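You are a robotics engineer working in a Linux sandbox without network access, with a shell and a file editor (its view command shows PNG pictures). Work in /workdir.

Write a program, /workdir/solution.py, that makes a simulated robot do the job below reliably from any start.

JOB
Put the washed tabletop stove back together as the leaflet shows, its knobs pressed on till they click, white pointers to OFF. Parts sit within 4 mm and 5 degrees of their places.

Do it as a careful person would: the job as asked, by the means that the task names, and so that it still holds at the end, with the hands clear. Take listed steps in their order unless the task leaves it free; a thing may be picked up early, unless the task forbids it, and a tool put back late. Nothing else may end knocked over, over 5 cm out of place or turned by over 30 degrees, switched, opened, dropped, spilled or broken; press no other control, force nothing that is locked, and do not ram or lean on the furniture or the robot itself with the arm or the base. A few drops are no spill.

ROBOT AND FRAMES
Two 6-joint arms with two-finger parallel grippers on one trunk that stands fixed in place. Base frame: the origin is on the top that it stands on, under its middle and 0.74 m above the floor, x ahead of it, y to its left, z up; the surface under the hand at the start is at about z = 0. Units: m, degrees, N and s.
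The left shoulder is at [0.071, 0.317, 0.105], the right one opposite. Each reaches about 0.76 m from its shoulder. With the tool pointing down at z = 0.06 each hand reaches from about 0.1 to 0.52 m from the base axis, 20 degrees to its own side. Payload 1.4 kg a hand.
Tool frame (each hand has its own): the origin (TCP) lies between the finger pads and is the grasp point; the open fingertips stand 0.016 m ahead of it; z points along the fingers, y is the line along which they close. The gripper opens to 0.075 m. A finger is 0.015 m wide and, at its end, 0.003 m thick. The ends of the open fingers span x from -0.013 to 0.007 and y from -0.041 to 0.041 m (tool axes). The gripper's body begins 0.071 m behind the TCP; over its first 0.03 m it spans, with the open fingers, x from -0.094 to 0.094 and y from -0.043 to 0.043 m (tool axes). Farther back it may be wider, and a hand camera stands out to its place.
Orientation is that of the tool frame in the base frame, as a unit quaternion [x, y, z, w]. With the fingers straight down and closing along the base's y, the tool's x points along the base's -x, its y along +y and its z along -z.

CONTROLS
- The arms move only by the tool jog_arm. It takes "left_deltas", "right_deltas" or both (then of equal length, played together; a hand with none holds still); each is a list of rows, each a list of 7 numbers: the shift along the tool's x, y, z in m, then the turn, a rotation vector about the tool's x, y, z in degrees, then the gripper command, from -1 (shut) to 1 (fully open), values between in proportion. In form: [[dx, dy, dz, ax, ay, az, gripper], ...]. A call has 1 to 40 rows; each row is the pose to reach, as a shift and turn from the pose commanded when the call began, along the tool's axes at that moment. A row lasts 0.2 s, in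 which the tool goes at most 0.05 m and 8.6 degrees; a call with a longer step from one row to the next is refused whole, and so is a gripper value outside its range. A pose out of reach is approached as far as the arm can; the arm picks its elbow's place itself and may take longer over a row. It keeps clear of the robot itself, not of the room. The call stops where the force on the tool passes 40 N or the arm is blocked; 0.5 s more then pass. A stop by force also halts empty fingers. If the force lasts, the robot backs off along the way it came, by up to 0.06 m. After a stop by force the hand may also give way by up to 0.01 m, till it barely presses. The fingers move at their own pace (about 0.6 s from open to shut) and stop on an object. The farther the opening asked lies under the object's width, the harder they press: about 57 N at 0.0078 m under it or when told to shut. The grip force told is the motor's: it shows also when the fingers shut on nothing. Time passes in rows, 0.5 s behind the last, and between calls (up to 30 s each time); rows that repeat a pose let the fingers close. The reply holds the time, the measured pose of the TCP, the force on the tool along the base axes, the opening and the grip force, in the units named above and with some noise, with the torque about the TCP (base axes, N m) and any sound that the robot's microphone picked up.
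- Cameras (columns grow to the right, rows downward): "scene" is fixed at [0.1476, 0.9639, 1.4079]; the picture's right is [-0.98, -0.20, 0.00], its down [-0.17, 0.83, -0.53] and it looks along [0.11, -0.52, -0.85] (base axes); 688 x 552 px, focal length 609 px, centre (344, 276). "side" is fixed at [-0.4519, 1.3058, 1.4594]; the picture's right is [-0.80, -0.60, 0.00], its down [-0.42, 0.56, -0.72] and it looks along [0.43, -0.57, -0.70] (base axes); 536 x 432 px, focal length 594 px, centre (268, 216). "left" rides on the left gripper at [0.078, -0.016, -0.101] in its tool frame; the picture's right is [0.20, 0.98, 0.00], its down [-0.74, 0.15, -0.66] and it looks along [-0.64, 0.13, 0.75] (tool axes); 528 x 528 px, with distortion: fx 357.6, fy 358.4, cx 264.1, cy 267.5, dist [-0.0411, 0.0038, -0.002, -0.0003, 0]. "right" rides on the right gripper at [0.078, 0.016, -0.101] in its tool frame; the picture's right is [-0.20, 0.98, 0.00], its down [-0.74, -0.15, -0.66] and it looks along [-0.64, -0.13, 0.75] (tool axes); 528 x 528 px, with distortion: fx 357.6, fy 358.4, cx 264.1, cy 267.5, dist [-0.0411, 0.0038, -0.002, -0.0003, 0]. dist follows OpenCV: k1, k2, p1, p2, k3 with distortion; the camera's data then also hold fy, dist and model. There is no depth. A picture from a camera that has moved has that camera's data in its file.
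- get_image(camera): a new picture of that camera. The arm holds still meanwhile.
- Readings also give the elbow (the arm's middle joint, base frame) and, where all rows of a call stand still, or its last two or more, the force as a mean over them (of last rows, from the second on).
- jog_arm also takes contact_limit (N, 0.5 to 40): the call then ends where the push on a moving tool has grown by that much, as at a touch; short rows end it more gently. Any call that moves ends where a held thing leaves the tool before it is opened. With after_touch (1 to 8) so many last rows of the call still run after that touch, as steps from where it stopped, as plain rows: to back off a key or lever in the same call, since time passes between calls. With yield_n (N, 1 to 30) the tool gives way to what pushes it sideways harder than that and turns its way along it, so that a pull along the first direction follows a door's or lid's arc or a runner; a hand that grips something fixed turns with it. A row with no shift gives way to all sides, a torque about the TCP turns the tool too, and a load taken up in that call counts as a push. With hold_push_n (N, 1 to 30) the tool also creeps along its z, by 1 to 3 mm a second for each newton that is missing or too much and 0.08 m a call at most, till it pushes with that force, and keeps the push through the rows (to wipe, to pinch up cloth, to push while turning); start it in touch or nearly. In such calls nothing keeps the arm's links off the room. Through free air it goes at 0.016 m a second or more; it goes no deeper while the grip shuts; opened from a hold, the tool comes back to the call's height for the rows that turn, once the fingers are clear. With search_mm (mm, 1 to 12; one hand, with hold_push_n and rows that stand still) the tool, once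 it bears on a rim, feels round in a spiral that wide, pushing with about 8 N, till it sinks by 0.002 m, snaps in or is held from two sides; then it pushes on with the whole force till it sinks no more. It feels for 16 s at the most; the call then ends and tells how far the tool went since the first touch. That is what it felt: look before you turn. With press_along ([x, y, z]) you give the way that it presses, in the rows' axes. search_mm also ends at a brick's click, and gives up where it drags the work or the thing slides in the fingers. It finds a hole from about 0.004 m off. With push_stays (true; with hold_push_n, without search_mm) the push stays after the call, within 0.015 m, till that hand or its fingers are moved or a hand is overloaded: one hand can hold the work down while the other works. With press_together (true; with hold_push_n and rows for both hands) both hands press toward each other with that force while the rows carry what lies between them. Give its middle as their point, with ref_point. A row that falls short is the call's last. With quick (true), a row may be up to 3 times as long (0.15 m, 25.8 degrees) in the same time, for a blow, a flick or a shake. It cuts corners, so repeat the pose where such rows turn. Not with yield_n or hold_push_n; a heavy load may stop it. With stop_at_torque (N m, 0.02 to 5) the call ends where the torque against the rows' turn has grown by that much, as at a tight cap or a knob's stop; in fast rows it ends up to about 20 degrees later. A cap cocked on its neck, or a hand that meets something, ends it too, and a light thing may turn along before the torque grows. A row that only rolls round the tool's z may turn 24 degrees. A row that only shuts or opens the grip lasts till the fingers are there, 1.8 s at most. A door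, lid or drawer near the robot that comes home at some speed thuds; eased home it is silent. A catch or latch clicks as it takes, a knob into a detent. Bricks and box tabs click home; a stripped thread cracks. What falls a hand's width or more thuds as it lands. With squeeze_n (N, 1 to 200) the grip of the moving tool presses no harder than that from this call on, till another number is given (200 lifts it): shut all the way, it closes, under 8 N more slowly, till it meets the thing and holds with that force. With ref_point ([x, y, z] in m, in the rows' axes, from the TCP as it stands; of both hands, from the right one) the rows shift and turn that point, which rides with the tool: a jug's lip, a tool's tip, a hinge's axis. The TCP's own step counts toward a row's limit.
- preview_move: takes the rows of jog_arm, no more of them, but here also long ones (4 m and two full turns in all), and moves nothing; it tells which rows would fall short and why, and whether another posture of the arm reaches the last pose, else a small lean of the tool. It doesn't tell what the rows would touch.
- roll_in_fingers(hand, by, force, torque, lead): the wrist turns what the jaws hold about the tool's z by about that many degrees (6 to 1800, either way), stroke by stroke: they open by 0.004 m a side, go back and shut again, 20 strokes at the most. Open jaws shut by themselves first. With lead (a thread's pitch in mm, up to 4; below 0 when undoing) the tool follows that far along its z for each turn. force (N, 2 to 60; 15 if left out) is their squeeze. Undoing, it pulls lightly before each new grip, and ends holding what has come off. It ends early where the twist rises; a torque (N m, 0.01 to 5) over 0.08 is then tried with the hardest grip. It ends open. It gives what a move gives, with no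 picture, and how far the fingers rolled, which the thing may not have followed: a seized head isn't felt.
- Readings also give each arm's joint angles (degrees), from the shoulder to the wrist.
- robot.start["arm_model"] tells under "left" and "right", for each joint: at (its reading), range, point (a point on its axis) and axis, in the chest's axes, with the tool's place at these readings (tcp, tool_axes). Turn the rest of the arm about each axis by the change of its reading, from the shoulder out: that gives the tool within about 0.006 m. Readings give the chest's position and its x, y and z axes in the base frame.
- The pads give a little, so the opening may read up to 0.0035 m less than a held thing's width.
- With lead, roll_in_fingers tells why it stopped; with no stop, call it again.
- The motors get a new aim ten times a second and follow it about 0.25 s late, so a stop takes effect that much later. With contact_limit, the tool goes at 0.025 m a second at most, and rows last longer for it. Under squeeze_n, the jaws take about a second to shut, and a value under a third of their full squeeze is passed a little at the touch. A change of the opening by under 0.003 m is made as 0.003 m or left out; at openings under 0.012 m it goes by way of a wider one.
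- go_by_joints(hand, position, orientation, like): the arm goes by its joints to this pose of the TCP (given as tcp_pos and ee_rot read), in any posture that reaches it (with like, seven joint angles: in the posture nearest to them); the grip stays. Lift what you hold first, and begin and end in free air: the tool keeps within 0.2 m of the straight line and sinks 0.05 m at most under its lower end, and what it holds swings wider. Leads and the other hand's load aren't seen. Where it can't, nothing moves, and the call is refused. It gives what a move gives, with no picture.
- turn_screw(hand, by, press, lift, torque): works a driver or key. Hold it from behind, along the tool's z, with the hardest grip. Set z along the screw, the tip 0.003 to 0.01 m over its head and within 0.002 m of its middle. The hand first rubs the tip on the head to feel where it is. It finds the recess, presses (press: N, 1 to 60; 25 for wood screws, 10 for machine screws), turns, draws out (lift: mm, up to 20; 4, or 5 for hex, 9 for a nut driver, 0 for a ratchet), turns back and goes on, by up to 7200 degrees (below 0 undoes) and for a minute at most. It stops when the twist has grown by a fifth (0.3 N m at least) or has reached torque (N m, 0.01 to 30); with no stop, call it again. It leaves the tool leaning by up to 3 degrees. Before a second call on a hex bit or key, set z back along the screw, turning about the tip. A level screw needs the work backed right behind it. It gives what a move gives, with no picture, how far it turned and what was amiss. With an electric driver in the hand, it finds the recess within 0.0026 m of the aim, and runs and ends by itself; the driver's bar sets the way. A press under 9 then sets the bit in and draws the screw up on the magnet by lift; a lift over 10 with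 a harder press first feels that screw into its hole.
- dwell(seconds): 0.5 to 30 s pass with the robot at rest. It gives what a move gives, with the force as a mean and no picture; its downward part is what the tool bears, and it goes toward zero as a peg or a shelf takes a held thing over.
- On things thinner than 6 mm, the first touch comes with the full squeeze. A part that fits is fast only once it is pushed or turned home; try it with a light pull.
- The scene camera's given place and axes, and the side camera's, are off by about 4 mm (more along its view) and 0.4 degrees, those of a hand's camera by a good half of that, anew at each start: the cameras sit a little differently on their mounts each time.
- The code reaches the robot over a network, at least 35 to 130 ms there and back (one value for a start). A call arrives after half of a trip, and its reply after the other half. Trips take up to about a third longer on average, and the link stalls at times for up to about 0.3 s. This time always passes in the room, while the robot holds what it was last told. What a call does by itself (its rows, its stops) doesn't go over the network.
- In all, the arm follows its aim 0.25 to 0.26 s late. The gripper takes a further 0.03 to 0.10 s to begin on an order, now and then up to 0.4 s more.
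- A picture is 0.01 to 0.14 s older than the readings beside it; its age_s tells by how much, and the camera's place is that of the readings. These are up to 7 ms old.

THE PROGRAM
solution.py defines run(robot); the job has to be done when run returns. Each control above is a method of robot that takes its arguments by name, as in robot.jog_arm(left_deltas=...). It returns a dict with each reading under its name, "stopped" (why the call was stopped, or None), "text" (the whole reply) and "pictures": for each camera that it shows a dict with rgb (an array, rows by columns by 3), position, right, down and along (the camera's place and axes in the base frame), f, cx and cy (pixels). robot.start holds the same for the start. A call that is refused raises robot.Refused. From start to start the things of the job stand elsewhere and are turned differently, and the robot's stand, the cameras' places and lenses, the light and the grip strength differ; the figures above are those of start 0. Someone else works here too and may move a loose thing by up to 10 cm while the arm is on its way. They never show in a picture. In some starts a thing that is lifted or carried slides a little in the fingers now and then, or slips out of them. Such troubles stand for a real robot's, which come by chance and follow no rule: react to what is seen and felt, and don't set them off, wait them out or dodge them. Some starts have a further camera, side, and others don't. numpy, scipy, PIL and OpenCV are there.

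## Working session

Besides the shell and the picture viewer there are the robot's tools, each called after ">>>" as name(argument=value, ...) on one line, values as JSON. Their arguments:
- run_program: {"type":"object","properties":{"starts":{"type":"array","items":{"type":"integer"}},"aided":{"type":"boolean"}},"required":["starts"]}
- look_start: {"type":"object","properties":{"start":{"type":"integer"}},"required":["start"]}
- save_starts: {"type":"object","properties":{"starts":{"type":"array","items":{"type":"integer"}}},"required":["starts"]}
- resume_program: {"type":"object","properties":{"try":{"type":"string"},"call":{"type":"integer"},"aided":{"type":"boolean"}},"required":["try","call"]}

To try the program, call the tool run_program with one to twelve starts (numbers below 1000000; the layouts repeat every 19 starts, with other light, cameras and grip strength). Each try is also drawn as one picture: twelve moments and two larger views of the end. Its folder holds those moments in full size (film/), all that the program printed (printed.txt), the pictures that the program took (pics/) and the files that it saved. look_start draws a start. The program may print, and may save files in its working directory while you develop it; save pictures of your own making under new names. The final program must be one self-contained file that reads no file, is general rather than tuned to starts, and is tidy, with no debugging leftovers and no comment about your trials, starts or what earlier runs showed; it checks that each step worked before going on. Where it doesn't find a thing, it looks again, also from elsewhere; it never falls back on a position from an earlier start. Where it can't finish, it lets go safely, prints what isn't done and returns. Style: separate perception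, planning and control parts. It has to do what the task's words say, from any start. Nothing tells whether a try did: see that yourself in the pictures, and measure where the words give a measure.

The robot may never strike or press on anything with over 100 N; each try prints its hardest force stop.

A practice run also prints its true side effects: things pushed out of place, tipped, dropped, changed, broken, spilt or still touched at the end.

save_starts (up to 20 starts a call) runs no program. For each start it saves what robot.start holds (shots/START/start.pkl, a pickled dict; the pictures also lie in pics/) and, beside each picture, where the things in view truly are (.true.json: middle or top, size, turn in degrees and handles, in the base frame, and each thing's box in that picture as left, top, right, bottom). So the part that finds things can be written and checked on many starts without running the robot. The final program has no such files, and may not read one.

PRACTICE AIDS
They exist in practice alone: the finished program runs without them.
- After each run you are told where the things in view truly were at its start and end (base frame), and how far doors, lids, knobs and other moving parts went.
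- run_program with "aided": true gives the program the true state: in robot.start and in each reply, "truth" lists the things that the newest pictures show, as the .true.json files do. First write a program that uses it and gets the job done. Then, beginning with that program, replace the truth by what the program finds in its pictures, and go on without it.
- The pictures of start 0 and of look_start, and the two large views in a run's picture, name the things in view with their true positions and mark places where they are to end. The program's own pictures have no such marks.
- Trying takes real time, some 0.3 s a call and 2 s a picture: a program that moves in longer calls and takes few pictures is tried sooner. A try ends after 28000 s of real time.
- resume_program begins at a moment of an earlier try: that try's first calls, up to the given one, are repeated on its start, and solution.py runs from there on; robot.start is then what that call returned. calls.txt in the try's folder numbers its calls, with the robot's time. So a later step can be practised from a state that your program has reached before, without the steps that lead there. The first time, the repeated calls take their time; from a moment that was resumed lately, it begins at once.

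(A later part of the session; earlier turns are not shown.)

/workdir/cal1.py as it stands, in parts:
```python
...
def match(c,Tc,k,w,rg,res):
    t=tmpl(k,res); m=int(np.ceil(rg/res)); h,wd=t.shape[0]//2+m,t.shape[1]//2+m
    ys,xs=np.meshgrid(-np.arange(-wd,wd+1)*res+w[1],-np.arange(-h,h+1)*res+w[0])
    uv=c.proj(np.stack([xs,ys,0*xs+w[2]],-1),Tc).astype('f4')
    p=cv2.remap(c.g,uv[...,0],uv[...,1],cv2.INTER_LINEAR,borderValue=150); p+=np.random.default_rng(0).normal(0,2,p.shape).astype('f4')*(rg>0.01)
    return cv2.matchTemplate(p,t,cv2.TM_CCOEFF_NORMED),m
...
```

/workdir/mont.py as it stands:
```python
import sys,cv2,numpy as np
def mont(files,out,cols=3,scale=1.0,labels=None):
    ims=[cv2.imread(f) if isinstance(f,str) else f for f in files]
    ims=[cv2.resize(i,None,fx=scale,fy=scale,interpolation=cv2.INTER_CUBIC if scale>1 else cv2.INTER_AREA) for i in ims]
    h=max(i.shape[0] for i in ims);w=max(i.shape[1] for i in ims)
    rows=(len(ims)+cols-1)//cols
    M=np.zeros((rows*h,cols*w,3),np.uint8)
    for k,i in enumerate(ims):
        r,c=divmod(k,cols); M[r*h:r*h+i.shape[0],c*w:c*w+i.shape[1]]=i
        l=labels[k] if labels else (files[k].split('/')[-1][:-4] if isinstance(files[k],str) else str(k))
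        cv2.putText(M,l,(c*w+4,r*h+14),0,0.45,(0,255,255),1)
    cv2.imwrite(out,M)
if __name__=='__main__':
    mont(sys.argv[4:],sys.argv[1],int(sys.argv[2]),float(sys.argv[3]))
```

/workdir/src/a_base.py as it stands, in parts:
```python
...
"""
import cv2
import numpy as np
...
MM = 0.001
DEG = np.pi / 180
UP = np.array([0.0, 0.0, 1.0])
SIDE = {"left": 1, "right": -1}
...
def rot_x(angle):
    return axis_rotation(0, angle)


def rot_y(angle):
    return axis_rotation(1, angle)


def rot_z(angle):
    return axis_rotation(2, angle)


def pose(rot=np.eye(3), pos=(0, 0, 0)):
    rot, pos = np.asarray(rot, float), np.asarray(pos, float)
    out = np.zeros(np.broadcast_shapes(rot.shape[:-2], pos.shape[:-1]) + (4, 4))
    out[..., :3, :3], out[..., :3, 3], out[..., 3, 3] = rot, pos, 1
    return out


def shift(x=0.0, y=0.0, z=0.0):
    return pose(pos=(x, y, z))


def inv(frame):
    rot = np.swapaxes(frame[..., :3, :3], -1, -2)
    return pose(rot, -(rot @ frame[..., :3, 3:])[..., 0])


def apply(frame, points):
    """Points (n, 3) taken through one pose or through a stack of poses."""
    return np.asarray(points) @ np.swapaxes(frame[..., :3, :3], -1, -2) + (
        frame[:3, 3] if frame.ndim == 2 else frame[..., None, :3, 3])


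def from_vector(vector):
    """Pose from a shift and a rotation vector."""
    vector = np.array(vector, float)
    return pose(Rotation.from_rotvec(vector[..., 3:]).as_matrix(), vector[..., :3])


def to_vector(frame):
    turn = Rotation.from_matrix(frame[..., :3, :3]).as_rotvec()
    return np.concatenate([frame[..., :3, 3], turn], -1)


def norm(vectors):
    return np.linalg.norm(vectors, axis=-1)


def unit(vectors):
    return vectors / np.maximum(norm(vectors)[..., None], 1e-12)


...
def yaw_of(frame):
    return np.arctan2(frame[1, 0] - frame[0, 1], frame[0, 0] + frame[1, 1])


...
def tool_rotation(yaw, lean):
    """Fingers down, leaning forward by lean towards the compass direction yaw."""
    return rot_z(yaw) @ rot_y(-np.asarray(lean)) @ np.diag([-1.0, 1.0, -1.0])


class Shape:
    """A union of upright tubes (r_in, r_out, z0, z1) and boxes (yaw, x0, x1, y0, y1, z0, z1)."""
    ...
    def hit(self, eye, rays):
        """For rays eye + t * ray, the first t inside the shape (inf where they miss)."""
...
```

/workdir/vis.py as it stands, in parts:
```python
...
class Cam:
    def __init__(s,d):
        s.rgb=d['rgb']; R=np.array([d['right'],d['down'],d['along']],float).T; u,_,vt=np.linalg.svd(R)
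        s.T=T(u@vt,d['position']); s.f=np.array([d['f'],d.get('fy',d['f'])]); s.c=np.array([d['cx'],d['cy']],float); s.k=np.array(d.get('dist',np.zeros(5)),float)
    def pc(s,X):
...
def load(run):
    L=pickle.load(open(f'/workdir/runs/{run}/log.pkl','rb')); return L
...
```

```bash
cd /workdir; cat > src/b_models.py <<'E'


# ======================================================================
# Models: the arms, the stove and its parts
# ======================================================================
JOINT_LOW = np.array([-148, -88, 2, -88, -88, -118]) * DEG
JOINT_HIGH = np.array([148, 118, 175, 88, 88, 118]) * DEG
SHOULDER_OFFSET, UPPER_ARM, WRIST_LINK = 0.02, 0.264, 0.0742
FOREARM = np.array([-0.0604, 0.0, 0.2449])
HAND = np.array([0.044, 0.0, 0.1665])
FULL_OPENING = 0.075
# A finger from its tip backwards: tool z, x of its back edge, thickness.
FINGER = np.array([[16, -5, 2], [8, -11, 3.5], [0, -17, 5], [-10, -28, 6.5], [-20, -40, 11],
                   [-30, -57, 15], [-40, -80, 19], [-55, -98, 24], [-71, -98, 24]]) * MM
FINGER_FRONT = 6 * MM


def arm_base(side):
    return np.array([0.06, 0.3 * side, 0.105])


def chain(side, q):
    """Tool pose, and a point on and the direction of each joint axis."""
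    q = np.moveaxis(np.asarray(q, float), -1, 0)
    turret = rot_z(q[0])
    upper = turret @ rot_y(q[1])
    fore = upper @ rot_y(q[2])
    wrist = fore @ rot_y(q[3])
    hand = wrist @ rot_x(q[4]) @ rot_z(q[5])
    shoulder = arm_base(side) + turret[..., 0] * SHOULDER_OFFSET
    elbow = shoulder + upper[..., 2] * UPPER_ARM
    pitch = elbow + fore @ FOREARM
    swivel = pitch + wrist[..., 2] * WRIST_LINK
    points = [0 * shoulder + arm_base(side), shoulder, elbow, pitch, swivel, swivel]
    axes = [turret[..., 2]] + [turret[..., 1]] * 3 + [wrist[..., 0], hand[..., 2]]
    return pose(hand, swivel + hand @ HAND), np.stack(points, -2), np.stack(axes, -2)


def forward(side, q):
    return chain(side, q)[0]


def inverse(side, tool):
    """Joint angles for tool poses; NaN where a pose is out of reach."""
    swivel = tool[..., :3, 3] - tool[..., :3, :3] @ HAND - arm_base(side)
    turret = np.arctan2(swivel[..., 1], swivel[..., 0])
    rest = rot_z(-turret) @ tool[..., :3, :3]
    pitch = np.arctan2(rest[..., 0, 2], rest[..., 2, 2]) % (2 * np.pi)
    out = norm(swivel[..., :2]) - SHOULDER_OFFSET - WRIST_LINK * np.sin(pitch)
    up = swivel[..., 2] - WRIST_LINK * np.cos(pitch)
    fore = norm(FOREARM)
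    cosine = (out ** 2 + up ** 2 - UPPER_ARM ** 2 - fore ** 2) / (2 * UPPER_ARM * fore)
    bend = np.arccos(np.where(abs(cosine) <= 1, cosine, np.nan))
    shoulder = np.arctan2(out, up) - np.arctan2(fore * np.sin(bend), UPPER_ARM + fore * cosine)
    elbow = bend + np.arctan2(-FOREARM[0], FOREARM[2])
    return np.stack([turret, shoulder, elbow, pitch - shoulder - elbow,
                     np.arcsin(np.clip(-rest[..., 1, 2], -1, 1)),
                     np.arctan2(rest[..., 1, 0], rest[..., 1, 1])], -1)


def joint_room(q):
    """How far the nearest joint is from its limit; negative if a posture is impossible."""
    return np.nan_to_num(np.minimum(q - JOINT_LOW, JOINT_HIGH - q).min(-1), nan=-1.0)


def gravity_torque(side, q):
    tool, points, axes = chain(side, q)
    masses = [(1, 1.3, (points[..., 1, :] + points[..., 2, :]) / 2),
              (2, 1.0, (points[..., 2, :] + points[..., 3, :]) / 2),
              (3, 0.4, points[..., 4, :]),
              (5, 0.7, points[..., 4, :] + tool[..., :3, :3] @ [0.01, 0, 0.06])]
    return sum((np.cross(centre[..., None, :] - points, -9.81 * mass * UP) * axes).sum(-1)
               * (np.arange(6) <= link) for link, mass, centre in masses)


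class ArmModel:
    """Where hand and camera really are for given joint readings.

    Its errors: base shift and tilt (5), joint zeros (6), joint flex per N m (6), camera mount (6).
    """
    USUAL = np.r_[0.012, 0, -0.002, 0, -0.8 * DEG, np.array([0, 0, -0.4, 2.5, 0.8, 1]) * DEG,
                  np.array([0, 0.06, 0.19, 0.53, 1.8, 3.8]) * DEG, np.zeros(6)]
    SPREAD = np.r_[0.012, 0.005, 0.005, 0.3 * DEG, 0.7 * DEG,
                   np.array([0.8, 0.6, 0.8, 2.5, 2, 2.5]) * DEG,
                   np.array([0.01, 0.04, 0.08, 0.3, 0.8, 1.5]) * DEG, [0.002] * 3, [0.2 * DEG] * 3]

    def __init__(self, side, mount, errors=USUAL):
        self.side, self.nominal_mount, self.errors = side, mount, np.array(errors)
        foot = shift(*arm_base(side))
        self.base = foot @ from_vector(np.r_[errors[:5], 0]) @ inv(foot)
        self.mount = mount @ from_vector(errors[17:])

    def bend(self, q):
        return self.errors[5:11] + self.errors[11:17] * gravity_torque(self.side, q)

    def tool(self, q):
        return self.base @ forward(self.side, q + self.bend(q))

    def joints(self, tool):
        q = inverse(self.side, inv(self.base) @ tool)
        return q - self.bend(q - self.errors[5:11])

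    def camera(self, q, read_camera):
        mount = inv(forward(self.side, q)) @ read_camera
        return self.tool(q) @ mount @ inv(self.nominal_mount) @ self.mount


def finger_points(opening, sign, across=2):
    """Points on the inner and outer face of one finger."""
    return np.array([[x, sign * (opening / 2 + y), z] for z, back, thickness in FINGER
                     for x in np.linspace(back, FINGER_FRONT, across) for y in (0, thickness)])


# The stove's frame: middle of its top plate, x to the back, z up.
PLATE_HEIGHT, PLATE_DEPTH, PLATE_WIDTH = 0.056, 0.2012, 0.452
BURNER_PITCH, BURNER_X, STEM_X, CLIP_X = 0.1456, 0.017, -0.0781, 0.0932
POST_SHOULDER, STEM_TOP, CLIP_TOP = 0.0135, 0.0124, 0.024
BURNERS = {"large": 1, "small": 0, "medium": -1}
POSTS = {size: Shape([(0, 19, 0, 13.5), (bore, bore + 1.5, 13.5, 24)])
         for size, bore in (("large", 14.5), ("small", 6.7), ("medium", 10.5))}
STEM = Shape([(0, 11, 0, 2.8), (0, 3, 2.8, 11.5)])
CLIP = Shape(boxes=[(0, -6, -2, -15, 11, 0, 24), (0, 2, 6, -15, 11, 0, 24), (0, -6, 6, 11, 15, 0, 24)])
CASING = Shape(boxes=[(0, -105, 105, -230, 230, -56, 0)])
FITTINGS = ([(POSTS[size], shift(BURNER_X, k * BURNER_PITCH)) for size, k in BURNERS.items()]
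            + [(STEM, shift(STEM_X, k * BURNER_PITCH)) for k in BURNERS.values()]
            + [(CLIP, shift(CLIP_X, 0.19)), (CLIP, pose(rot_z(np.pi), (CLIP_X, -0.19, 0)))])


def oval(centre, width, height):
    angle = np.linspace(0, 2 * np.pi, 25)
    return np.c_[centre + width * np.cos(angle), height * np.sin(angle)]


# The words round each stem: their place beside it, and their strokes in mm as one reads them.
WORDS = {
    "HI": ((0.0, 0.0312), [[(-5.45, -4.85), (-5.45, 4.85)], [(0.97, -4.85), (0.97, 4.85)],
                           [(-5.45, 0), (0.97, 0)], [(5.45, -4.85), (5.45, 4.85)]]),
    "LO": ((0.0, -0.0311), [[(-7.3, -4.85), (-7.3, 4), (-1.45, 4)], oval(3.7, 3.7, 4.1)]),
    "OFF": ((0.0279, 0.0002), [oval(-7.3, 3.3, 3.6), [(-0.97, 4.35), (-0.97, -3.5), (4.2, -3.5)],
                               [(-0.97, 0.2), (3.9, 0.2)], [(6.4, 0.2), (11.35, 0.2)],
                               [(6.4, 4.35), (6.4, -3.5), (11.65, -3.5)]]),
}
LETTERING = [(word, np.array([STEM_X + x, k * BURNER_PITCH + y, 0.0]))
             for k in (-1, 0, 1) for word, ((x, y), _) in WORDS.items()]
E
cat > src/c_vision.py <<'E'


# ======================================================================
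# Perception
# ======================================================================
def camera_pose(picture):
    u, _, vt = np.linalg.svd(np.array([picture["right"], picture["down"], picture["along"]]).T)
    return pose(u @ vt, picture["position"])


class Lens:
    """A camera's projection, and the pixels that the hand which carries it leaves free."""

    def __init__(self, picture, mount=None, opening=FULL_OPENING):
        self.size = np.array(picture["rgb"].shape[1::-1])
        self.focal = np.array([picture["f"], picture.get("fy", picture["f"])], float)
        self.centre = np.array([picture["cx"], picture["cy"]], float)
        self.bend = np.array(picture.get("dist", np.zeros(5)), float)
        free = np.ones(self.size[::-1], np.uint8)
        if mount is not None:
            housing = [[x, y, -0.062] for x in (-0.1, 0.008) for y in (-0.07, 0.07)]
            for corners in (finger_points(opening, 1), finger_points(opening, -1), housing):
                pixels = self.pixels(apply(inv(mount), corners)).astype(np.int32)
                cv2.fillConvexPoly(free, cv2.convexHull(pixels), 0)
            free = cv2.erode(free, cv2.getStructuringElement(cv2.MORPH_ELLIPSE, (11, 11)))
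        self.room = cv2.distanceTransform(np.pad(free, 1), cv2.DIST_L2, 3)[1:-1, 1:-1]
        self.room[[0, -1], :] = self.room[:, [0, -1]] = 0

    def pixels(self, local):
        flat = np.clip(local[..., :2] / np.maximum(local[..., 2:], 1e-3), -2, 2)
        x, y = flat[..., 0], flat[..., 1]
        r = x * x + y * y
        k1, k2, p1, p2, k3 = self.bend
        gain = 1 + r * (k1 + r * (k2 + r * k3))
        return np.stack([x * gain + 2 * p1 * x * y + p2 * (r + 2 * x * x),
                         y * gain + p1 * (r + 2 * y * y) + 2 * p2 * x * y], -1) * self.focal + self.centre

    def lookup(self, table, pixels):
        index = np.clip(np.nan_to_num(pixels) + 0.5, 0, self.size - 1).astype(int)
        return table[index[..., 1], index[..., 0]]

    def shows(self, local, margin=3):
        return (self.lookup(self.room, self.pixels(local)) > margin) & (local[..., 2] > 0.03)


class View:
    """A picture with the pose it was taken from."""

    def __init__(self, picture, lens, frame):
        self.rgb = np.ascontiguousarray(picture["rgb"]).astype(np.float32)
        self.lens, self.frame = lens, frame

    @property
    def eye(self):
        return self.frame[:3, 3]

    def local(self, points):
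        return (points - self.eye) @ self.frame[:3, :3]

    def project(self, points):
        return self.lens.pixels(self.local(points))

    def shows(self, points, margin=3):
        return self.lens.shows(self.local(points), margin)

    def sample(self, image, pixels):
        pixels = pixels.astype(np.float32)
        return cv2.remap(image, pixels[..., 0], pixels[..., 1], cv2.INTER_LINEAR,
                         borderMode=cv2.BORDER_REPLICATE)

    def slopes(self, points, normals):
        """How many pixels along its normal a point's image moves per metre that it shifts."""
        local = self.local(points)
        sideways = normals * self.lens.focal
        depthwise = -(sideways * local[:, :2]).sum(1) / local[:, 2]
        return np.c_[sideways, depthwise] / local[:, 2:] @ self.frame[:3, :3].T

    def normals(self, points, tangents):
        along = unit(self.project(points + 1e-4 * tangents) - self.project(points))
        return np.c_[along[:, 1], -along[:, 0]]

    def unhidden(self, points, bodies):
        """Which points none of the bodies (shape, pose) covers."""
        clear = np.ones(len(points), bool)
        rays = points - self.eye
        for shape, frame in bodies:
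            near = norm(np.cross(unit(rays), frame[:3, 3] - self.eye)) < shape.reach
            if near.any():
                first = shape.hit(apply(inv(frame), self.eye), rays[near] @ frame[:3, :3])
                clear[near] &= first > 1 - 0.0015 / norm(rays[near])
        return clear


def visible_edges(view, shape, frame, step, others=()):
    """World points and image normals of those edges of a shape which the view can show."""
    eye = apply(inv(frame), view.eye)
    points, tangents = shape.edges(eye, step)
    keep = view.shows(apply(frame, points))
    points, tangents = points[keep], tangents[keep]
    rays = points - eye
    aside = unit(np.cross(rays, tangents)) * 0.0004
    depth = shape.hit(eye, np.vstack([rays, rays + aside, rays - aside])).reshape(3, -1)
    slack = 1 - 0.0013 / norm(rays)
    keep = (depth[0] > slack) & (np.maximum(depth[1], depth[2]) > slack)
    points, tangents = apply(frame, points[keep]), tangents[keep] @ frame[:3, :3].T
    keep = view.unhidden(points, others)
    return points[keep], view.normals(points[keep], tangents[keep])


def profiles(view, points, normals, reach):
    """Colours along each point's normal, in half-pixel steps."""
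    steps = np.arange(-reach, reach + 0.1, 0.5)
    pixels = view.project(points)[:, None] + normals[:, None] * steps[:, None]
    return view.sample(view.rgb, pixels), steps


def best_peak(response, steps, width):
    """Offset and height of each row's best local maximum, favouring those near the middle."""
    inner = response[:, 1:-1]
    peaks = inner * (inner >= response[:, 2:]) * (inner > response[:, :-2])
    index = (np.sqrt(np.maximum(peaks, 0)) * np.exp(-0.25 * (steps[1:-1] / width) ** 2)).argmax(1)
    rows = np.arange(len(index))
    a, b, c = (response[rows, index + k] for k in range(3))
    return steps[index + 1] + 0.25 * np.clip((a - c) / (a - 2 * b + c - 1e-6), -1, 1), peaks[rows, index]


def match_edges(view, points, normals, width):
    """Rows of (point, slope, offset in pixels, weight) for the image edges near model edges."""
    if not len(points):
        return np.zeros((0, 8))
    colours, steps = profiles(view, points, normals, np.ceil(2 * width) + 2)
    change = colours[:, 2:] - colours[:, :-2]
    grey = change.mean(2)
    response = np.sqrt(grey ** 2 + 4 * change.var(2))
    offsets, heights = best_peak(response, steps[1:-1], width)
    return np.c_[points, view.slopes(points, normals), offsets, np.clip((heights - 2) / 6, 0, 1)]


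def adjust(measure, expected, pivot, spread, widths, start=None):
    """Fit a pose to what measure(pose, width) finds, by robust Gauss-Newton steps.

    The pose may differ from the expected one by a shift and turn of the given spread in the
    pivot's frame. Returns the pose and the information that the measurements hold on those six.
    """
    prior = np.diag(1 / np.asarray(spread) ** 2)
    twist = np.zeros(6) if start is None else to_vector(inv(pivot) @ start @ inv(expected) @ pivot)
    for width in widths:
        moved = pivot @ from_vector(twist)
        found = measure(moved @ inv(pivot) @ expected, width)
        slopes, offsets = found[:, 3:6], found[:, 6]
        rows = np.c_[slopes @ pivot[:3, :3], np.cross(found[:, :3] - moved[:3, 3], slopes) @ pivot[:3, :3]]
        step, scale = np.zeros(6), 1.5 * width
        for _ in range(5):
            weights = found[:, 7] / (1 + ((offsets - rows @ step) / scale) ** 2) / (1.5 * width) ** 2
            information = rows.T @ (rows * weights[:, None])
            step = np.linalg.solve(information + prior, rows.T @ (weights * offsets) - prior @ twist)
            scale = max(0.5 * width, 0.6 * scale)
        twist = twist + step
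    return pivot @ from_vector(twist) @ inv(pivot) @ expected, information


# ----------------------------------------------------------------------
# The stove
# ----------------------------------------------------------------------
@functools.lru_cache(None)
def word_template(word, cell):
    fine = cell / MM / 8
    half = np.array([int((0.015 if word == "OFF" else 0.012) / cell), int(0.007 / cell)])
    image = np.zeros((2 * half[::-1] + 1) * 8, np.uint8)
    for stroke in WORDS[word][1]:
        line = np.round((np.array(stroke) / fine + (2 * half + 1) * 4 - 0.5) * 16).astype(np.int32)
        cv2.polylines(image, [line], False, 255, round(1.65 / fine), cv2.LINE_8, 4)
    image = cv2.resize(image.astype(np.float32), None, fx=0.125, fy=0.125, interpolation=cv2.INTER_AREA)
    return cv2.GaussianBlur(-image, (0, 0), 0.0005 / cell)


def word_likeness(view, stove, word, place, cells, cell):
    """Correlation with a word for shifts of up to so many cells, rows to -x and columns to -y."""
    template = word_template(word, cell)
    rows, columns = (np.arange(-n - cells, n + cells + 1) for n in np.array(template.shape) // 2)
    y, x = np.meshgrid(place[1] - columns * cell, place[0] - rows * cell)
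    pixels = view.project(apply(stove, np.stack([x, y, 0 * x], -1)))
    patch = view.sample(view.rgb, pixels).mean(2)
    grain = np.random.default_rng(0).normal(0, 2, patch.shape).astype(np.float32)
    likeness = cv2.matchTemplate(patch + grain, template, cv2.TM_CCOEFF_NORMED)
    middle = pixels[template.shape[0] // 2:, template.shape[1] // 2:][:len(likeness), :len(likeness)]
    return likeness * (view.lens.lookup(view.lens.room, middle) > 8)


def match_words(view, stove, width, others):
    """Two measurement rows for each word that is found near its expected place."""
    places = apply(stove, [place for _, place in LETTERING])
    cell = 0.001 if width > 3 else 0.0005
    cells = int(np.ceil(0.0022 * width / cell))
    found = [np.zeros((0, 8))]
    usable = view.unhidden(places, others) & view.shows(places, 0)
    for (word, place), point, use in zip(LETTERING, places, usable):
        if not use:
            continue
        likeness = word_likeness(view, stove, word, place, cells, cell)
        i, j = np.unravel_index(likeness.argmax(), likeness.shape)
        if likeness[i, j] < 0.68 or min(i, j) == 0 or max(i, j) == 2 * cells:
            continue
        a, b, c = np.array([likeness[i - 1:i + 2, j], likeness[i, j - 1:j + 2]]).T
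        away = (np.array([i, j]) + 0.5 * (a - c) / (a - 2 * b + c - 1e-9) - cells) * cell
        offset = view.project(point - stove[:3, :2] @ away) - view.project(point)
        twice = np.array([point, point])
        found.append(np.c_[twice, view.slopes(twice, np.eye(2)), offset, [12, 12]])
    return np.vstack(found)


def match_plate_rim(view, stove, width, others):
    """Measurement rows for the line where the white plate meets the green casing."""
    corners = np.array([[1, 1, 0], [-1, 1, 0], [-1, -1, 0], [1, -1, 0], [1, 1, 0]])
    corners = corners * [PLATE_DEPTH / 2, PLATE_WIDTH / 2, 0]
    share = np.linspace(0.03, 0.97, 45)[:, None]
    points = apply(stove, np.vstack([a + share * (b - a) for a, b in zip(corners, corners[1:])]))
    tangents = np.repeat(unit(np.diff(corners, axis=0)), len(share), 0) @ stove[:3, :3].T
    keep = view.shows(points, 6) & view.unhidden(points, others)
    if not keep.any():
        return np.zeros((0, 8))
    points, outwards = points[keep], -view.normals(points[keep], tangents[keep])
    colours, steps = profiles(view, points, outwards, np.ceil(2 * width) + 5)
    inside, outside = np.log(colours[:, 2:-14] + 3), np.log(colours[:, 10:-6] + 3)
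    greener = (outside - inside) @ [-1, 1, 0]
    drop = (colours[:, 6:-10] - colours[:, 10:-6])[..., 0]
    plausible = (np.ptp(inside, axis=2) < 0.45) * np.clip(0.5 + 4 * greener, 0, 1)
    rough, heights = best_peak(drop * plausible, steps[8:-8], 2 * width)
    near = abs(steps[8:-8] - rough[:, None]) < 1.6
    offsets, _ = best_peak(np.where(near, drop, 0), steps[8:-8], 100)
    return np.c_[points, view.slopes(points, outwards), offsets, heights > 15]


def search_stove(view, stove, reach):
    """The stove's pose shifted to where most of its words match."""
    cells, votes = int(reach / 0.001), 0
    for word, place in LETTERING:
        likeness = np.clip(word_likeness(view, stove, word, place, cells, 0.001) - 0.5, 0, 1)
        votes = votes + cv2.GaussianBlur(cv2.dilate(likeness, np.ones((13, 13))), (0, 0), 3)
    i, j = np.unravel_index(votes.argmax(), votes.shape)
    return stove @ shift((cells - i) * 0.001, (cells - j) * 0.001)


def sight_stove(view, stove, doubt, others=()):
    """The stove's pose as a view shows it, the information on it, and the count of words seen.

    doubt is how far, in metres, the camera may be from where it is believed to be.
    """
    def measure(frame, width):
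        carry = frame @ inv(stove)
        fittings = [(shape, frame @ place) for shape, place in FITTINGS]
        covers = [(shape, carry @ place) for shape, place in others] + fittings
        found = [match_words(view, frame, width, covers), match_plate_rim(view, frame, width, covers)]
        counts.append(len(found[0]) // 2)
        for shape, place in fittings if width < 2.5 else ():
            if view.shows(place[:3, 3], 0):
                edges = visible_edges(view, shape, place, 0.003, covers)
                found.append(match_edges(view, *edges, width) * ([1] * 7 + [0.4]))
        return np.vstack(found)

    counts = []
    start = search_stove(view, stove, 3 * doubt) if doubt > 0.004 else stove
    widths = (8, 7, 4, 2, 1.2, 1) if doubt > 0.004 else (4, 2, 1.2, 1) if doubt > 0.0015 else (2, 1.2, 1)
    frame, information = adjust(measure, stove, view.frame, [doubt] * 3 + [4 * doubt] * 3, widths, start)
    return frame, information, counts[-1]


def guess_stove(view):
    """Rough pose of the stove in a wide view: a pale rectangle in a green frame."""
    cell, best = 0.003, (-np.inf, None)
    x, y = np.meshgrid(np.arange(-0.1, 0.75, cell), np.arange(-0.7, 0.7, cell), indexing="ij")
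    points = np.stack([x, y, 0 * x + PLATE_HEIGHT], -1)
    colours = np.log(view.sample(view.rgb, view.project(points)) + 8)
    pale = colours[..., 1:].mean(2)
    green = np.clip(colours[..., 1] - np.maximum(colours[..., 0], colours[..., 2] - 0.1), 0, 0.25)
    u, v = np.meshgrid(np.arange(-60, 61) * cell, np.arange(-95, 96) * cell, indexing="ij")
    for yaw in np.arange(-24, 25, 2) * DEG:
        depth, across = u * np.cos(yaw) + v * np.sin(yaw), v * np.cos(yaw) - u * np.sin(yaw)
        beyond = np.maximum(abs(depth) - PLATE_DEPTH / 2, abs(across) - PLATE_WIDTH / 2)
        inner, outer = (-0.03 < beyond) & (beyond < 0), (0 < beyond) & (beyond < 0.018)
        contrast = (inner / inner.sum() - outer / outer.sum()).astype(np.float32)
        score = cv2.filter2D(pale, -1, contrast) - 5 * cv2.filter2D(green, -1, contrast)
        index = np.unravel_index(score.argmax(), score.shape)
        if score[index] > best[0]:
            best = score[index], pose(rot_z(yaw), points[index])
    return best[1]


class Calibration:
    """Both arms' errors and the stove's pose, fitted to all sightings of the stove so far."""
    WORKING_POSES = pose(tool_rotation(0, np.array([0, 0.4])), [[0.25, 0, -0.03], [0.45, 0, 0]])

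    def __init__(self, mounts, stove):
        self.arms = {name: ArmModel(SIDE[name], mount) for name, mount in mounts.items()}
        self.stove = self.guess = stove
        self.sightings = {name: [] for name in mounts}

    def add(self, name, q, read_camera, stove_in_camera, information):
        play = np.diag([0.0003 ** 2] * 3 + [(0.09 * DEG) ** 2] * 3)
        scatter = np.linalg.inv(information + np.diag([1e2] * 3 + [10] * 3)) + play
        weight = np.linalg.cholesky(np.linalg.inv(scatter)).T
        self.sightings[name].append((q, read_camera, stove_in_camera, weight))
        self.solve()

    def misfit(self, name, errors, move):
        """Weighted residuals of one arm: six for each sighting, then its prior knowledge."""
        side = SIDE[name]
        model = ArmModel(side, self.arms[name].nominal_mount, errors)
        working = shift(*arm_base(side)) @ self.WORKING_POSES
        tip_error = model.tool(inverse(side, working))[:, :3, 3] - working[:, :3, 3] + 0.004 * UP
        prior = np.r_[(errors - ArmModel.USUAL) / ArmModel.SPREAD, tip_error.ravel() / 0.007]
        if not self.sightings[name]:
            return np.zeros((0, 6)), prior
        q, read_camera, seen, weight = map(np.array, zip(*self.sightings[name]))
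        gap = to_vector(inv(model.camera(q, read_camera)) @ self.moved(move) @ inv(seen))
        return (weight @ gap[..., None])[..., 0], prior

    def moved(self, move):
        return self.guess @ pose(rot_z(move[2]), (move[0], move[1], 0))

    def solve(self):
        count = len(ArmModel.USUAL)
        state = np.concatenate([model.errors for model in self.arms.values()]
                               + [to_vector(inv(self.guess) @ self.stove)[[0, 1, 5]]])
        for _ in range(3):
            normal = np.diag([0.0] * 2 * count + [1 / 0.03 ** 2] * 2 + [1 / 0.15 ** 2])
            gradient = normal @ state
            for k, name in enumerate(self.arms):
                own = np.r_[k * count + np.arange(count), -3, -2, -1]
                trials = state[own] + 1e-6 * np.eye(len(own) + 1, len(own), -1)
                results = [self.misfit(name, trial[:-3], trial[-3:]) for trial in trials]
                trust = 1 / np.sqrt(1 + (results[0][0] ** 2).sum(1, keepdims=True) / 25)
                residuals = np.array([np.r_[(gaps * trust).ravel(), prior] for gaps, prior in results])
                slopes = (residuals[1:] - residuals[0]) / 1e-6
                normal[np.ix_(own, own)] += slopes @ slopes.T
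                gradient[own] += slopes @ residuals[0]
            state = state - np.linalg.solve(normal, gradient)
        self.stove = self.moved(state[-3:])
        for k, (name, model) in enumerate(self.arms.items()):
            self.arms[name] = ArmModel(model.side, model.nominal_mount, state[k * count:][:count])
E
sed -i 's/^import cv2$/import functools\n\nimport cv2/' src/a_base.py
cat > lib.py <<'E'
import glob,sys,os,pickle,json,time
for _f in sorted(glob.glob('/workdir/src/[a-z]_*.py')): exec(compile(open(_f).read(),_f,'exec'))
from mont import mont
np.set_printoptions(precision=2,suppress=True,linewidth=180)
def bgr(a): return np.ascontiguousarray(a[...,::-1]).astype('u1')
def overlay(v,items,ctr=None,half=70,z=3,gam=0.75,col=(0,255,0),step=0.002):
    if ctr is None: x0=y0=0; size=tuple(int(k*z) for k in v.lens.size)
    else: x0,y0=(np.round(v.project(np.array(ctr)))-half).astype(int); size=(int(2*half*z),)*2
    A=np.array([[z,0,-(x0-0.5)*z-0.5],[0,z,-(y0-0.5)*z-0.5]],float)
    im=cv2.warpAffine(bgr((v.rgb/255.)**gam*255),A,size,flags=cv2.INTER_CUBIC)
    for it in items:
        P,_=visible_edges(v,it[0],it[1],step)
        for p in v.project(P)@A[:,:2].T+A[:,2]: cv2.circle(im,tuple(np.round(p).astype(int)),1 if z>1.5 else 0,it[2] if len(it)>2 else col,-1)
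    return im
def read_pose(d,h): return pose(Rotation.from_quat(d[h+'_ee_rot']).as_matrix(),d[h+'_tcp_pos'])
def oldlog(run):
    L=pickle.load(open(f'/workdir/runs/{run}/log.pkl','rb')); out=[]
    mounts={h:inv(read_pose(L[0],h))@camera_pose(L[0]['pics'][h]) for h in SIDE}
    for d in L:
        if 'left_tcp_pos' in d: last=d
        if d['kind']=='pic' and d['cam'] in SIDE:
            h=d['cam']; out.append((h,inverse(SIDE[h],read_pose(last,h)),d['pics'][h],last[h+'_gripper_width']))
    return L[0],mounts,out
E
cat > t.py <<'E'
from lib import *
for i in range(19):
    s=pickle.load(open(f'shots/{i}/start.pkl','rb')); t=[t for t in json.load(open(f'shots/{i}/pics/000_scene.true.json'))['things'] if 'stove' in t['name'] and 'knob' not in t['name']][0]
    o=[]
    for c in ('scene','side'):
        if c in s['pictures']:
            p=s['pictures'][c]; S=guess_stove(View(p,Lens(p),camera_pose(p))); o+=[((S[:2,3]-t['centre'][:2]+[0.007,0])*1e3).round(),round(yaw_of(S)/DEG-t['yaw']-90)]
    print(i,*o,end=' | ')
print()
for run in ('004_start0','004_start11'):
    s,mounts,P=oldlog(run); p=s['pics']['scene']; cal=Calibration(mounts,guess_stove(View(p,Lens(p),camera_pose(p)))); t0=time.time(); res=[]
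    for h,q,p,w in P:
        m=cal.arms[h]; v=View(p,Lens(p,m.mount,w),m.camera(q,camera_pose(p))); n=len(cal.sightings[h])
        S,H,k=sight_stove(v,cal.stove,0.02 if n<2 else 0.005 if n<5 else 0.002)
        e=to_vector(inv(v.frame)@cal.stove@inv(S)@v.frame)*([1e3]*3+[57.3]*3)
        if k>=3: cal.add(h,q,camera_pose(p),inv(v.frame)@S,H)
        res.append(f'{h[0]}{k}:{norm(e[:3]):.1f}/{norm(e[3:]):.2f}')
    print(*res); print(time.time()-t0,cal.stove[:3,3]*1e3,yaw_of(cal.stove)/DEG)
    for h,m in cal.arms.items(): print(m.errors[:3]*1e3,m.errors[3:11]/DEG,m.errors[11:17]/DEG,m.errors[17:20]*1e3,m.errors[20:]/DEG)
    pickle.dump((cal.stove,{h:m.errors for h,m in cal.arms.items()}),open(f'cal_{run}.pkl','wb'))
E
export OMP_NUM_THREADS=1; python3 t.py
```

```text
0 [-5. -2.] 0 [1. 1.] 0 | 1 [-4. 16.] -1 [-7.  4.] -1 | 2 [ -5. -11.] 1 [-5.  4.] -1 | 3 [ 3. -7.] 0 [-12.  11.] 0 | 4 [ 4. 16.] 0 [1. 7.] 0 | 5 [ -5. -24.] 0 [1. 3.] 0 | 6 [-4. -3.] 0 [-4.  0.] 0 | 7 [ 7. -5.] 0 [-2. -2.] 0 | 8 [-4.  1.] 0 [ 8. -2.] 0 | 9 [-12.   9.] 0 [12.  6.] 0 | 10 [-1. -2.] -1 [-1. -2.] -1 | 11 [-11.   6.] 0 [4. 9.] 0 | 12 [ 5. -4.] 0 [-4.  5.] 0 | 13 [6. 4.] -1 [ 6. -2.] 1 | 14 [  1. -18.] 1 [ 1. 12.] 1 | 15 [14. -7.] 1 [ 5. -7.] 1 | 16 [  7. -16.] 1 [-2. -1.] 1 | 17 [  1. -10.] -1 [1. 2.] -1 | 18 [0. 2.] 0 [-3. -1.] 0 | 
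l6:9.1/1.94 l7:1.6/0.42 l4:0.4/0.35 l5:1.4/0.33 l5:0.6/0.23 l3:0.9/0.44 l5:0.4/0.21 l4:0.6/0.17 l3:0.9/0.30 l6:0.5/0.07 l6:1.3/0.25 l3:0.5/0.06 l4:0.5/0.08 l3:0.2/0.14 l6:0.2/0.15 l3:0.8/0.21 l6:0.3/0.18 l3:0.6/0.13 l5:0.7/0.18 l4:0.8/0.09 l1:1.2/0.26 l5:1.1/0.30 r3:5.4/2.34 r7:3.2/0.27 r6:1.9/0.17 r4:2.1/0.27 r7:0.8/0.27 r6:1.1/0.20 r3:0.8/0.25 r5:0.9/0.18 r6:0.7/0.25 r3:0.7/0.21 r3:1.0/0.25 r3:0.7/0.26 r3:0.5/0.33 r6:1.6/0.18 r3:1.4/0.21 r6:0.4/0.16 r6:0.5/0.17 r7:1.0/0.20 r4:0.4/0.10 r4:1.0/0.17 r5:0.9/0.18 r5:0.7/0.20
9.041712999343872 [314.09  98.98  56.  ] -0.2013233825153478
[10.58  0.33 -1.23] [ 0.03 -1.03  0.08  0.17 -0.39  1.87  0.67 -0.43] [0.   0.07 0.2  0.5  1.31 3.55] [ 1.54 -0.97 -0.58] [0.05 0.15 0.07]
[17.63  2.07 -4.87] [ 0.15 -0.78  0.35 -0.29 -0.43  4.19  1.97  0.92] [0.   0.07 0.18 0.61 2.18 4.07] [0.98 2.08 2.04] [ 0.07 -0.06 -0.08]
l6:12.4/1.76 l7:1.1/0.33 l4:1.9/0.24 l5:1.3/0.37 l5:0.4/0.22 l3:1.1/0.45 l5:0.7/0.30 l4:0.2/0.20 l3:1.0/0.32 l4:0.8/0.10 l5:0.4/0.19 l3:1.7/0.18 l2:0.6/0.25 l4:0.5/0.15 l3:0.6/0.06 l6:0.5/0.17 l2:1.0/0.24 l5:0.7/0.21 l2:0.6/0.09 l5:0.8/0.16 l1:1.9/0.35 l5:0.5/0.09 r4:7.9/2.20 r6:2.0/0.23 r6:1.8/0.19 r6:1.1/0.38 r5:1.1/0.47 r7:0.6/0.17 r7:0.3/0.09 r3:0.6/0.29 r5:0.7/0.16 r7:0.6/0.27 r3:0.5/0.17 r3:0.8/0.25 r4:0.7/0.26 r4:0.3/0.14 r6:1.1/0.16 r3:1.1/0.26 r6:0.3/0.14 r6:1.3/0.23 r8:0.5/0.13 r5:0.3/0.07 r6:0.6/0.12 r6:0.7/0.16
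8.471573829650879 [316.46  97.21  56.  ] 2.1152509028023188
[17.39 -0.41 -2.98] [ 0.1  -1.19  0.13  0.4  -0.23  3.57  0.71  1.03] [0.   0.06 0.2  0.74 1.39 3.62] [-0.73  0.28 -1.04] [-0.02  0.2   0.2 ]
[ 8.15  0.08 -3.09] [ 0.12 -0.43 -0.08 -0.49 -0.6   1.79  0.07  2.54] [0.   0.07 0.18 0.4  2.07 3.79] [-0.18 -2.01 -1.97] [-0.02 -0.03 -0.02]
```

```bash
cd /workdir; export OMP_NUM_THREADS=1; cat > dims.py <<'E'
from lib import *
def views_of(run,cal='004_start0',reg=False):
    s,mounts,P=oldlog(run); S,err=pickle.load(open(f'cal_{cal}.pkl','rb')); out=[]
    for h,q,p,w in P:
        m=ArmModel(SIDE[h],mounts[h],err[h]); v=View(p,Lens(p,m.mount,w),m.camera(q,camera_pose(p)))
        if reg:
            S2,H,k=sight_stove(v,S,0.001); v.frame=inv(S2)@v.frame
        out.append(v)
    return out
def fitdims(views,make,dims,free,frames,spread,sched=(3,2,2,1.5,1.2,1,1,1,1),common=(),others=(),sd=3):
    """frames: pose per view (own slack = spread); common: dof shared by all"""
    dims=dict(dims); n=len(free)+len(common); x=np.zeros(n+6*len(views))
    def state(x):
        d=dict(dims)
        for k,v in zip(free,x): d[k]+=v*1000
        c=np.zeros(6); c[list(common)]=x[len(free):n]
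        return d,[F@from_vector(c)@from_vector(x[n+6*i:n+6*i+6]) for i,F in enumerate(frames)],c
    for wd in sched:
        d,Fs,c=state(x); sh=make(**d); rows=[];offs=[];ws=[]
        for i,(v,F) in enumerate(zip(views,Fs)):
            eye=apply(inv(F),v.eye); P0,_=sh.edges(eye,0.0015); P,N=visible_edges(v,sh,F,0.0015,others)
            if not len(P): continue
            m=match_edges(v,P,N,wd); L=apply(inv(F),P); idx=norm(L[:,None]-P0[None]).argmin(1); g=m[:,3:6]@F[:3,:3]; J=np.zeros((len(P),len(x)))
            for j,k in enumerate(free): J[:,j]=((make(**{**d,k:d[k]+0.01}).edges(eye,0.0015,sh)[0][idx]-L)*g).sum(1)/1e-5
            J6=np.c_[g,np.cross(L,g)]; J[:,n+6*i:n+6*i+6]=J6; J[:,len(free):n]=J6[:,list(common)]; rows.append(J); offs.append(m[:,6]); ws.append(m[:,7])
        J=np.vstack(rows); r=np.concatenate(offs); w0=np.concatenate(ws); dx=np.zeros(len(x))
        pri=1/np.r_[[sd*1e-3]*len(free),[0.01 if k<3 else .2 for k in common],np.tile(spread,len(views))]**2
        for _ in range(4):
            w=w0/(1+((r-J@dx)/(0.5*wd))**2)/(1.5*wd)**2; dx=np.linalg.solve(J.T@(J*w[:,None])+np.diag(pri),J.T@(w*r)-pri*x)
        x+=dx
    d,Fs,c=state(x); print(len(views),{k:round(float(v),2) for k,v in d.items()},'common',c[list(common)]*1e3,'med',np.median(abs(r[w0>0.5])).round(2))
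    return d,Fs
E
cat > t.py <<'E'
from dims import *
V=views_of('007_start0',reg=True)[7:19]+views_of('004_start0',reg=True)+views_of('004_start11','004_start11',reg=True); ims=[]
def near(p,n=10,m=25): return sorted([v for v in V if v.shows(p,m)],key=lambda v:norm(v.eye-p))[:n]
sp=[2e-4]*3+[1e-3]*3
post=lambda rb,hb,ri,ro,h:Shape([(0,rb,0,hb),(ri,ro,hb,h)])
for y,ri in ((0.1456,14.5),(0,6.7),(-0.1456,10.5)):
    M=shift(0.017,y); W=near(M[:3,3]+[0,0,.015])
    d,Fs=fitdims(W,post,dict(rb=19,hb=13.5,ri=ri,ro=ri+1.5,h=24),['rb','hb','ri','ro','h'],[M]*len(W),sp,common=(0,1),sched=(6,5,4,3,2,2,1.5,1,1,1))
    ims+=[overlay(v,[(post(**d),F)],F[:3,3]+[0,0,.013],60,3) for v,F in list(zip(W,Fs))[:3]]
stem=lambda rd,hd,r,h:Shape([(0,rd,0,hd),(0,r,hd,h)])
for y in (0.1456,0,-0.1456):
    M=shift(STEM_X,y); W=near(M[:3,3]); d,Fs=fitdims(W,stem,dict(rd=11,hd=2.8,r=3,h=11.5),['rd','hd','r','h'],[M]*len(W),sp,common=(0,1))
clip=lambda a,b,y0,y1,y2,h:Shape([],[(0,-b,-a,y0,y1,0,h),(0,a,b,y0,y1,0,h),(0,-b,b,y1,y2,0,h)])
for sh,M in FITTINGS[-2:]:
    W=near(M[:3,3]); d,Fs=fitdims(W,clip,dict(a=2,b=6,y0=-15,y1=11,y2=15,h=24),['a','b','y0','y1','y2','h'],[M]*len(W),sp,common=(0,),sched=(2,1.5,1,1,1))
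    ims+=[overlay(v,[(clip(**d),F)],F[:3,3]+[0,0,.013],60,3) for v,F in list(zip(W,Fs))[:1]]
mont(ims,'v/a.png',4)
E
python3 t.py
```

```text
10 {'rb': 19.09, 'hb': 13.73, 'ri': 13.89, 'ro': 13.87, 'h': 22.75} common [ 0.44 -0.31] med 0.52
10 {'rb': 18.54, 'hb': 12.05, 'ri': 6.33, 'ro': 6.32, 'h': 22.15} common [ 1.   -0.01] med 0.25
10 {'rb': 18.5, 'hb': 12.14, 'ri': 9.72, 'ro': 9.7, 'h': 21.89} common [ 0.88 -0.07] med 0.31
10 {'rd': 10.98, 'hd': 2.83, 'r': 2.9, 'h': 10.6} common [-0.2 -0.1] med 0.14
10 {'rd': 11.0, 'hd': 2.86, 'r': 2.93, 'h': 10.48} common [-0.21 -0.07] med 0.13
10 {'rd': 10.97, 'hd': 2.97, 'r': 2.85, 'h': 10.63} common [-0.25 -0.08] med 0.17
10 {'a': 2.06, 'b': 5.82, 'y0': -14.13, 'y1': 11.49, 'y2': 15.41, 'h': 25.13} common [0.28] med 0.43
10 {'a': 2.2, 'b': 5.59, 'y0': -14.1, 'y1': 11.73, 'y2': 15.58, 'h': 24.84} common [-0.54] med 0.21
```

View /workdir/v/a.png

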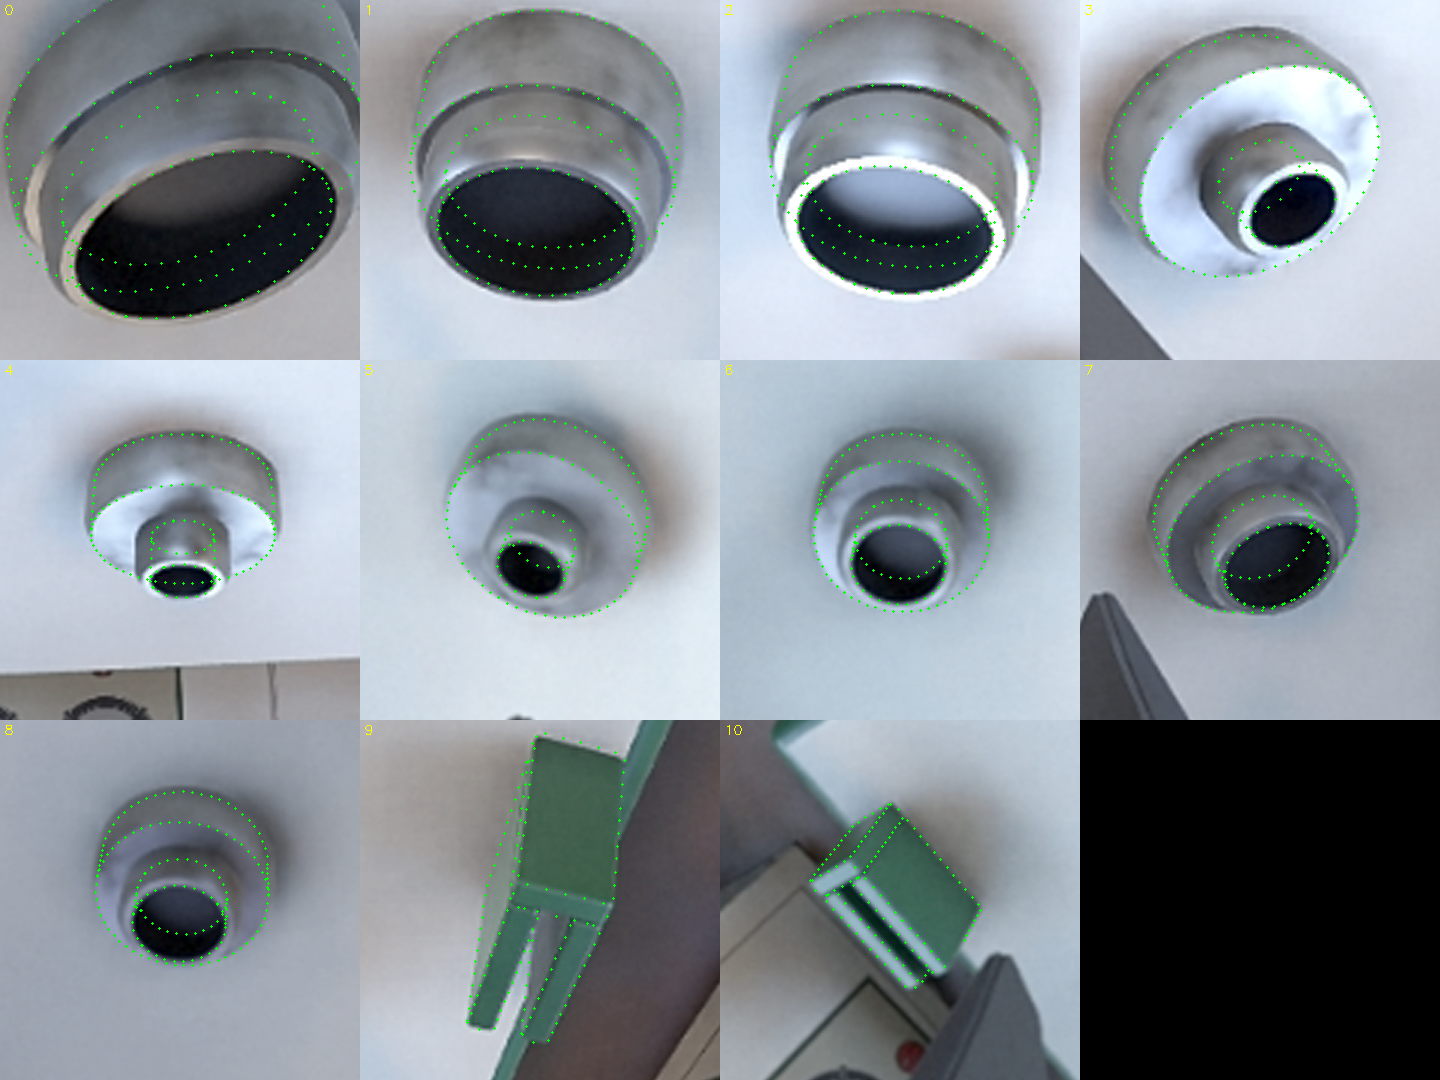

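```bash
cd /workdir; export OMP_NUM_THREADS=1; cat > t.py <<'E'
from dims import *
A=views_of('007_start0'); Q=views_of('005_start0')
V=views_of('007_start0',reg=True)[7:19]+views_of('004_start0',reg=True); ims=[]
def near(p,n=10,m=25): return sorted([v for v in V if v.shows(p,m)],key=lambda v:norm(v.eye-p))[:n]
sp=[2e-4]*3+[1e-3]*3
post=lambda rb,hb,ri,ro,h:Shape([(0,rb,0,hb),(ri,ro,hb,h)])
for y,ri in ((0.1456,14),(0,6.3),(-0.1456,9.8)):
    M=shift(0.018,y); W=near(M[:3,3]+[0,0,.015])
    d,Fs=fitdims(W,post,dict(rb=18.5,hb=12,ri=ri,ro=ri+2.1,h=22),['rb','hb','ri','ro','h'],[M]*len(W),sp,common=(0,1),sched=(1,1,.8,.7,.7))
def init(v,sh,M):
    best=None
    for dx in (-.004,0,.004):
      for dy in (-.004,0,.004):
        me=lambda F,w:match_edges(v,*visible_edges(v,sh,F,0.002),w)
        F,_=adjust(me,M,M,[.005,.005,.002,.01,.01,.05],(5,4,3,2,1.5,1,1),M@shift(dx,dy)); m=me(F,1); s=(m[:,7]*np.exp(-m[:,6]**2/2)).mean()
        if best is None or s>best[0]: best=s,F
    print('   ',(best[1][:3,3]-M[:3,3])*1e3,best[0].round(2),end=''); return best[1]
ring=lambda ri,ro,z0,h:Shape([(ri,ro,z0,h)])
knob=lambda r,hs,l,w,h,z0:Shape([(0,r,z0,hs)],[(0,-l,l,-w,w,hs,h)])
cover=lambda r,z0,z1,rs:Shape([(0,r,z0,z1),(0,rs,0,z0)])
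bowl=lambda rh,ri,ro,zf,h,z0:Shape([(rh,ri,0,zf),(ri,ro,z0,h)])
sup=lambda ri,ro,hr,pi,po,w,ai,za,h:Shape([(ri,ro,0,hr)],[(a,*b) for a in (45,135,225,315) for b in ((pi,po,-w,w,hr,za),(ai,po,-w,w,za,h))])
J=[(A[4:7],ring,dict(ri=13.7,ro=24,z0=0,h=17),['ri','h'],shift(0.488,0.378,0.01),60),
(A[0:4],knob,dict(r=16,hs=9.5,l=15,w=5.4,h=26,z0=0),['hs','l','w','h'],pose(rot_z(214*DEG),[0.22,0.461,0.01]),60),
(A[38:41],cover,dict(r=20.5,z0=5.5,z1=13,rs=8),['z0','z1'],shift(0.316,-0.391,0.01),60),
(Q[6:8],cover,dict(r=30,z0=5.5,z1=13,rs=16),['z0','z1'],shift(0.341,-0.281,0.01),90),
(A[41:43]+Q[4:6],bowl,dict(rh=21.4,ri=50,ro=52,zf=2,h=14,z0=0),['rh','ri','zf','h'],shift(0.439,-0.482,0.01),120),
(Q[1:4],sup,dict(ri=54,ro=60.5,hr=10,pi=54,po=62,w=2.7,ai=34,za=36,h=45),['ri','hr','pi','po','w','ai','za','h'],pose(rot_z(1*DEG),[0.346,0.45,0.01]),120)]
for W,mk,d,free,M,half in J:
    Fs=[init(v,mk(**d),M) for v in W]; print()
    d,Fs=fitdims(W,mk,d,free,Fs,[.002,.002,.002,.005,.005,.02],sched=(3,2,1.5,1,1,1,.8,.8) if mk is not bowl else (1,1,.8,.7,.7))
    ims+=[overlay(v,[(mk(**d),F)],F[:3,3]+[0,0,.013],half,190/half) for v,F in list(zip(W,Fs))[:2]]
mont(ims,'v/a.png',4)
E
python3 t.py
```

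```text
10 {'rb': 18.54, 'hb': 12.31, 'ri': 13.95, 'ro': 15.55, 'h': 22.19} common [-0.19 -0.12] med 0.32
10 {'rb': 18.54, 'hb': 11.99, 'ri': 6.34, 'ro': 8.05, 'h': 22.09} common [ 0.07 -0.  ] med 0.22
10 {'rb': 18.5, 'hb': 11.93, 'ri': 9.65, 'ro': 11.59, 'h': 21.77} common [-0.1  -0.08] med 0.29
    [ 1.95 -2.38 -1.25] 0.92    [ 0.81 -1.01 -0.8 ] 0.91    [ 1.45 -0.98 -0.66] 0.92
3 {'ri': 13.77, 'ro': 24.0, 'z0': 0.0, 'h': 17.08} common [] med 0.24
    [ 0.9  -1.24  0.58] 0.88    [ 2.44 -0.72  0.32] 0.78    [ 1.08  0.84 -1.69] 0.82    [ 0.44  0.87 -0.54] 0.81
4 {'r': 16.0, 'hs': 9.12, 'l': 14.9, 'w': 5.38, 'h': 25.09, 'z0': 0.0} common [] med 0.25
    [-1.07 -0.78 -2.04] 0.74    [-1.95  0.69  0.15] 0.83    [-0.07  1.18 -2.5 ] 0.77
3 {'r': 20.5, 'z0': 6.08, 'z1': 13.15, 'rs': 8.0} common [] med 0.22
    [-1.56  1.12  0.45] 0.86    [-1.15  0.27 -0.93] 0.8
2 {'r': 30.0, 'z0': 5.99, 'z1': 13.04, 'rs': 16.0} common [] med 0.12
    [-1.84 -0.09 -1.69] 0.62    [-2.15  1.14 -0.48] 0.62    [-1.76 -0.11  1.16] 0.76    [-0.56  0.37 -0.79] 0.61
4 {'rh': 21.42, 'ri': 49.92, 'ro': 52.0, 'zf': 2.92, 'h': 13.84, 'z0': 0.0} common [] med 0.35
    [ 1.72 -2.66 -0.12] 0.73    [ 1.88 -1.85  0.64] 0.57    [ 1.38 -1.78 -0.14] 0.74
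3 {'ri': 54.04, 'ro': 60.5, 'hr': 11.57, 'pi': 55.45, 'po': 62.91, 'w': 2.61, 'ai': 34.93, 'za': 33.79, 'h': 44.62} common [] med 0.28
```

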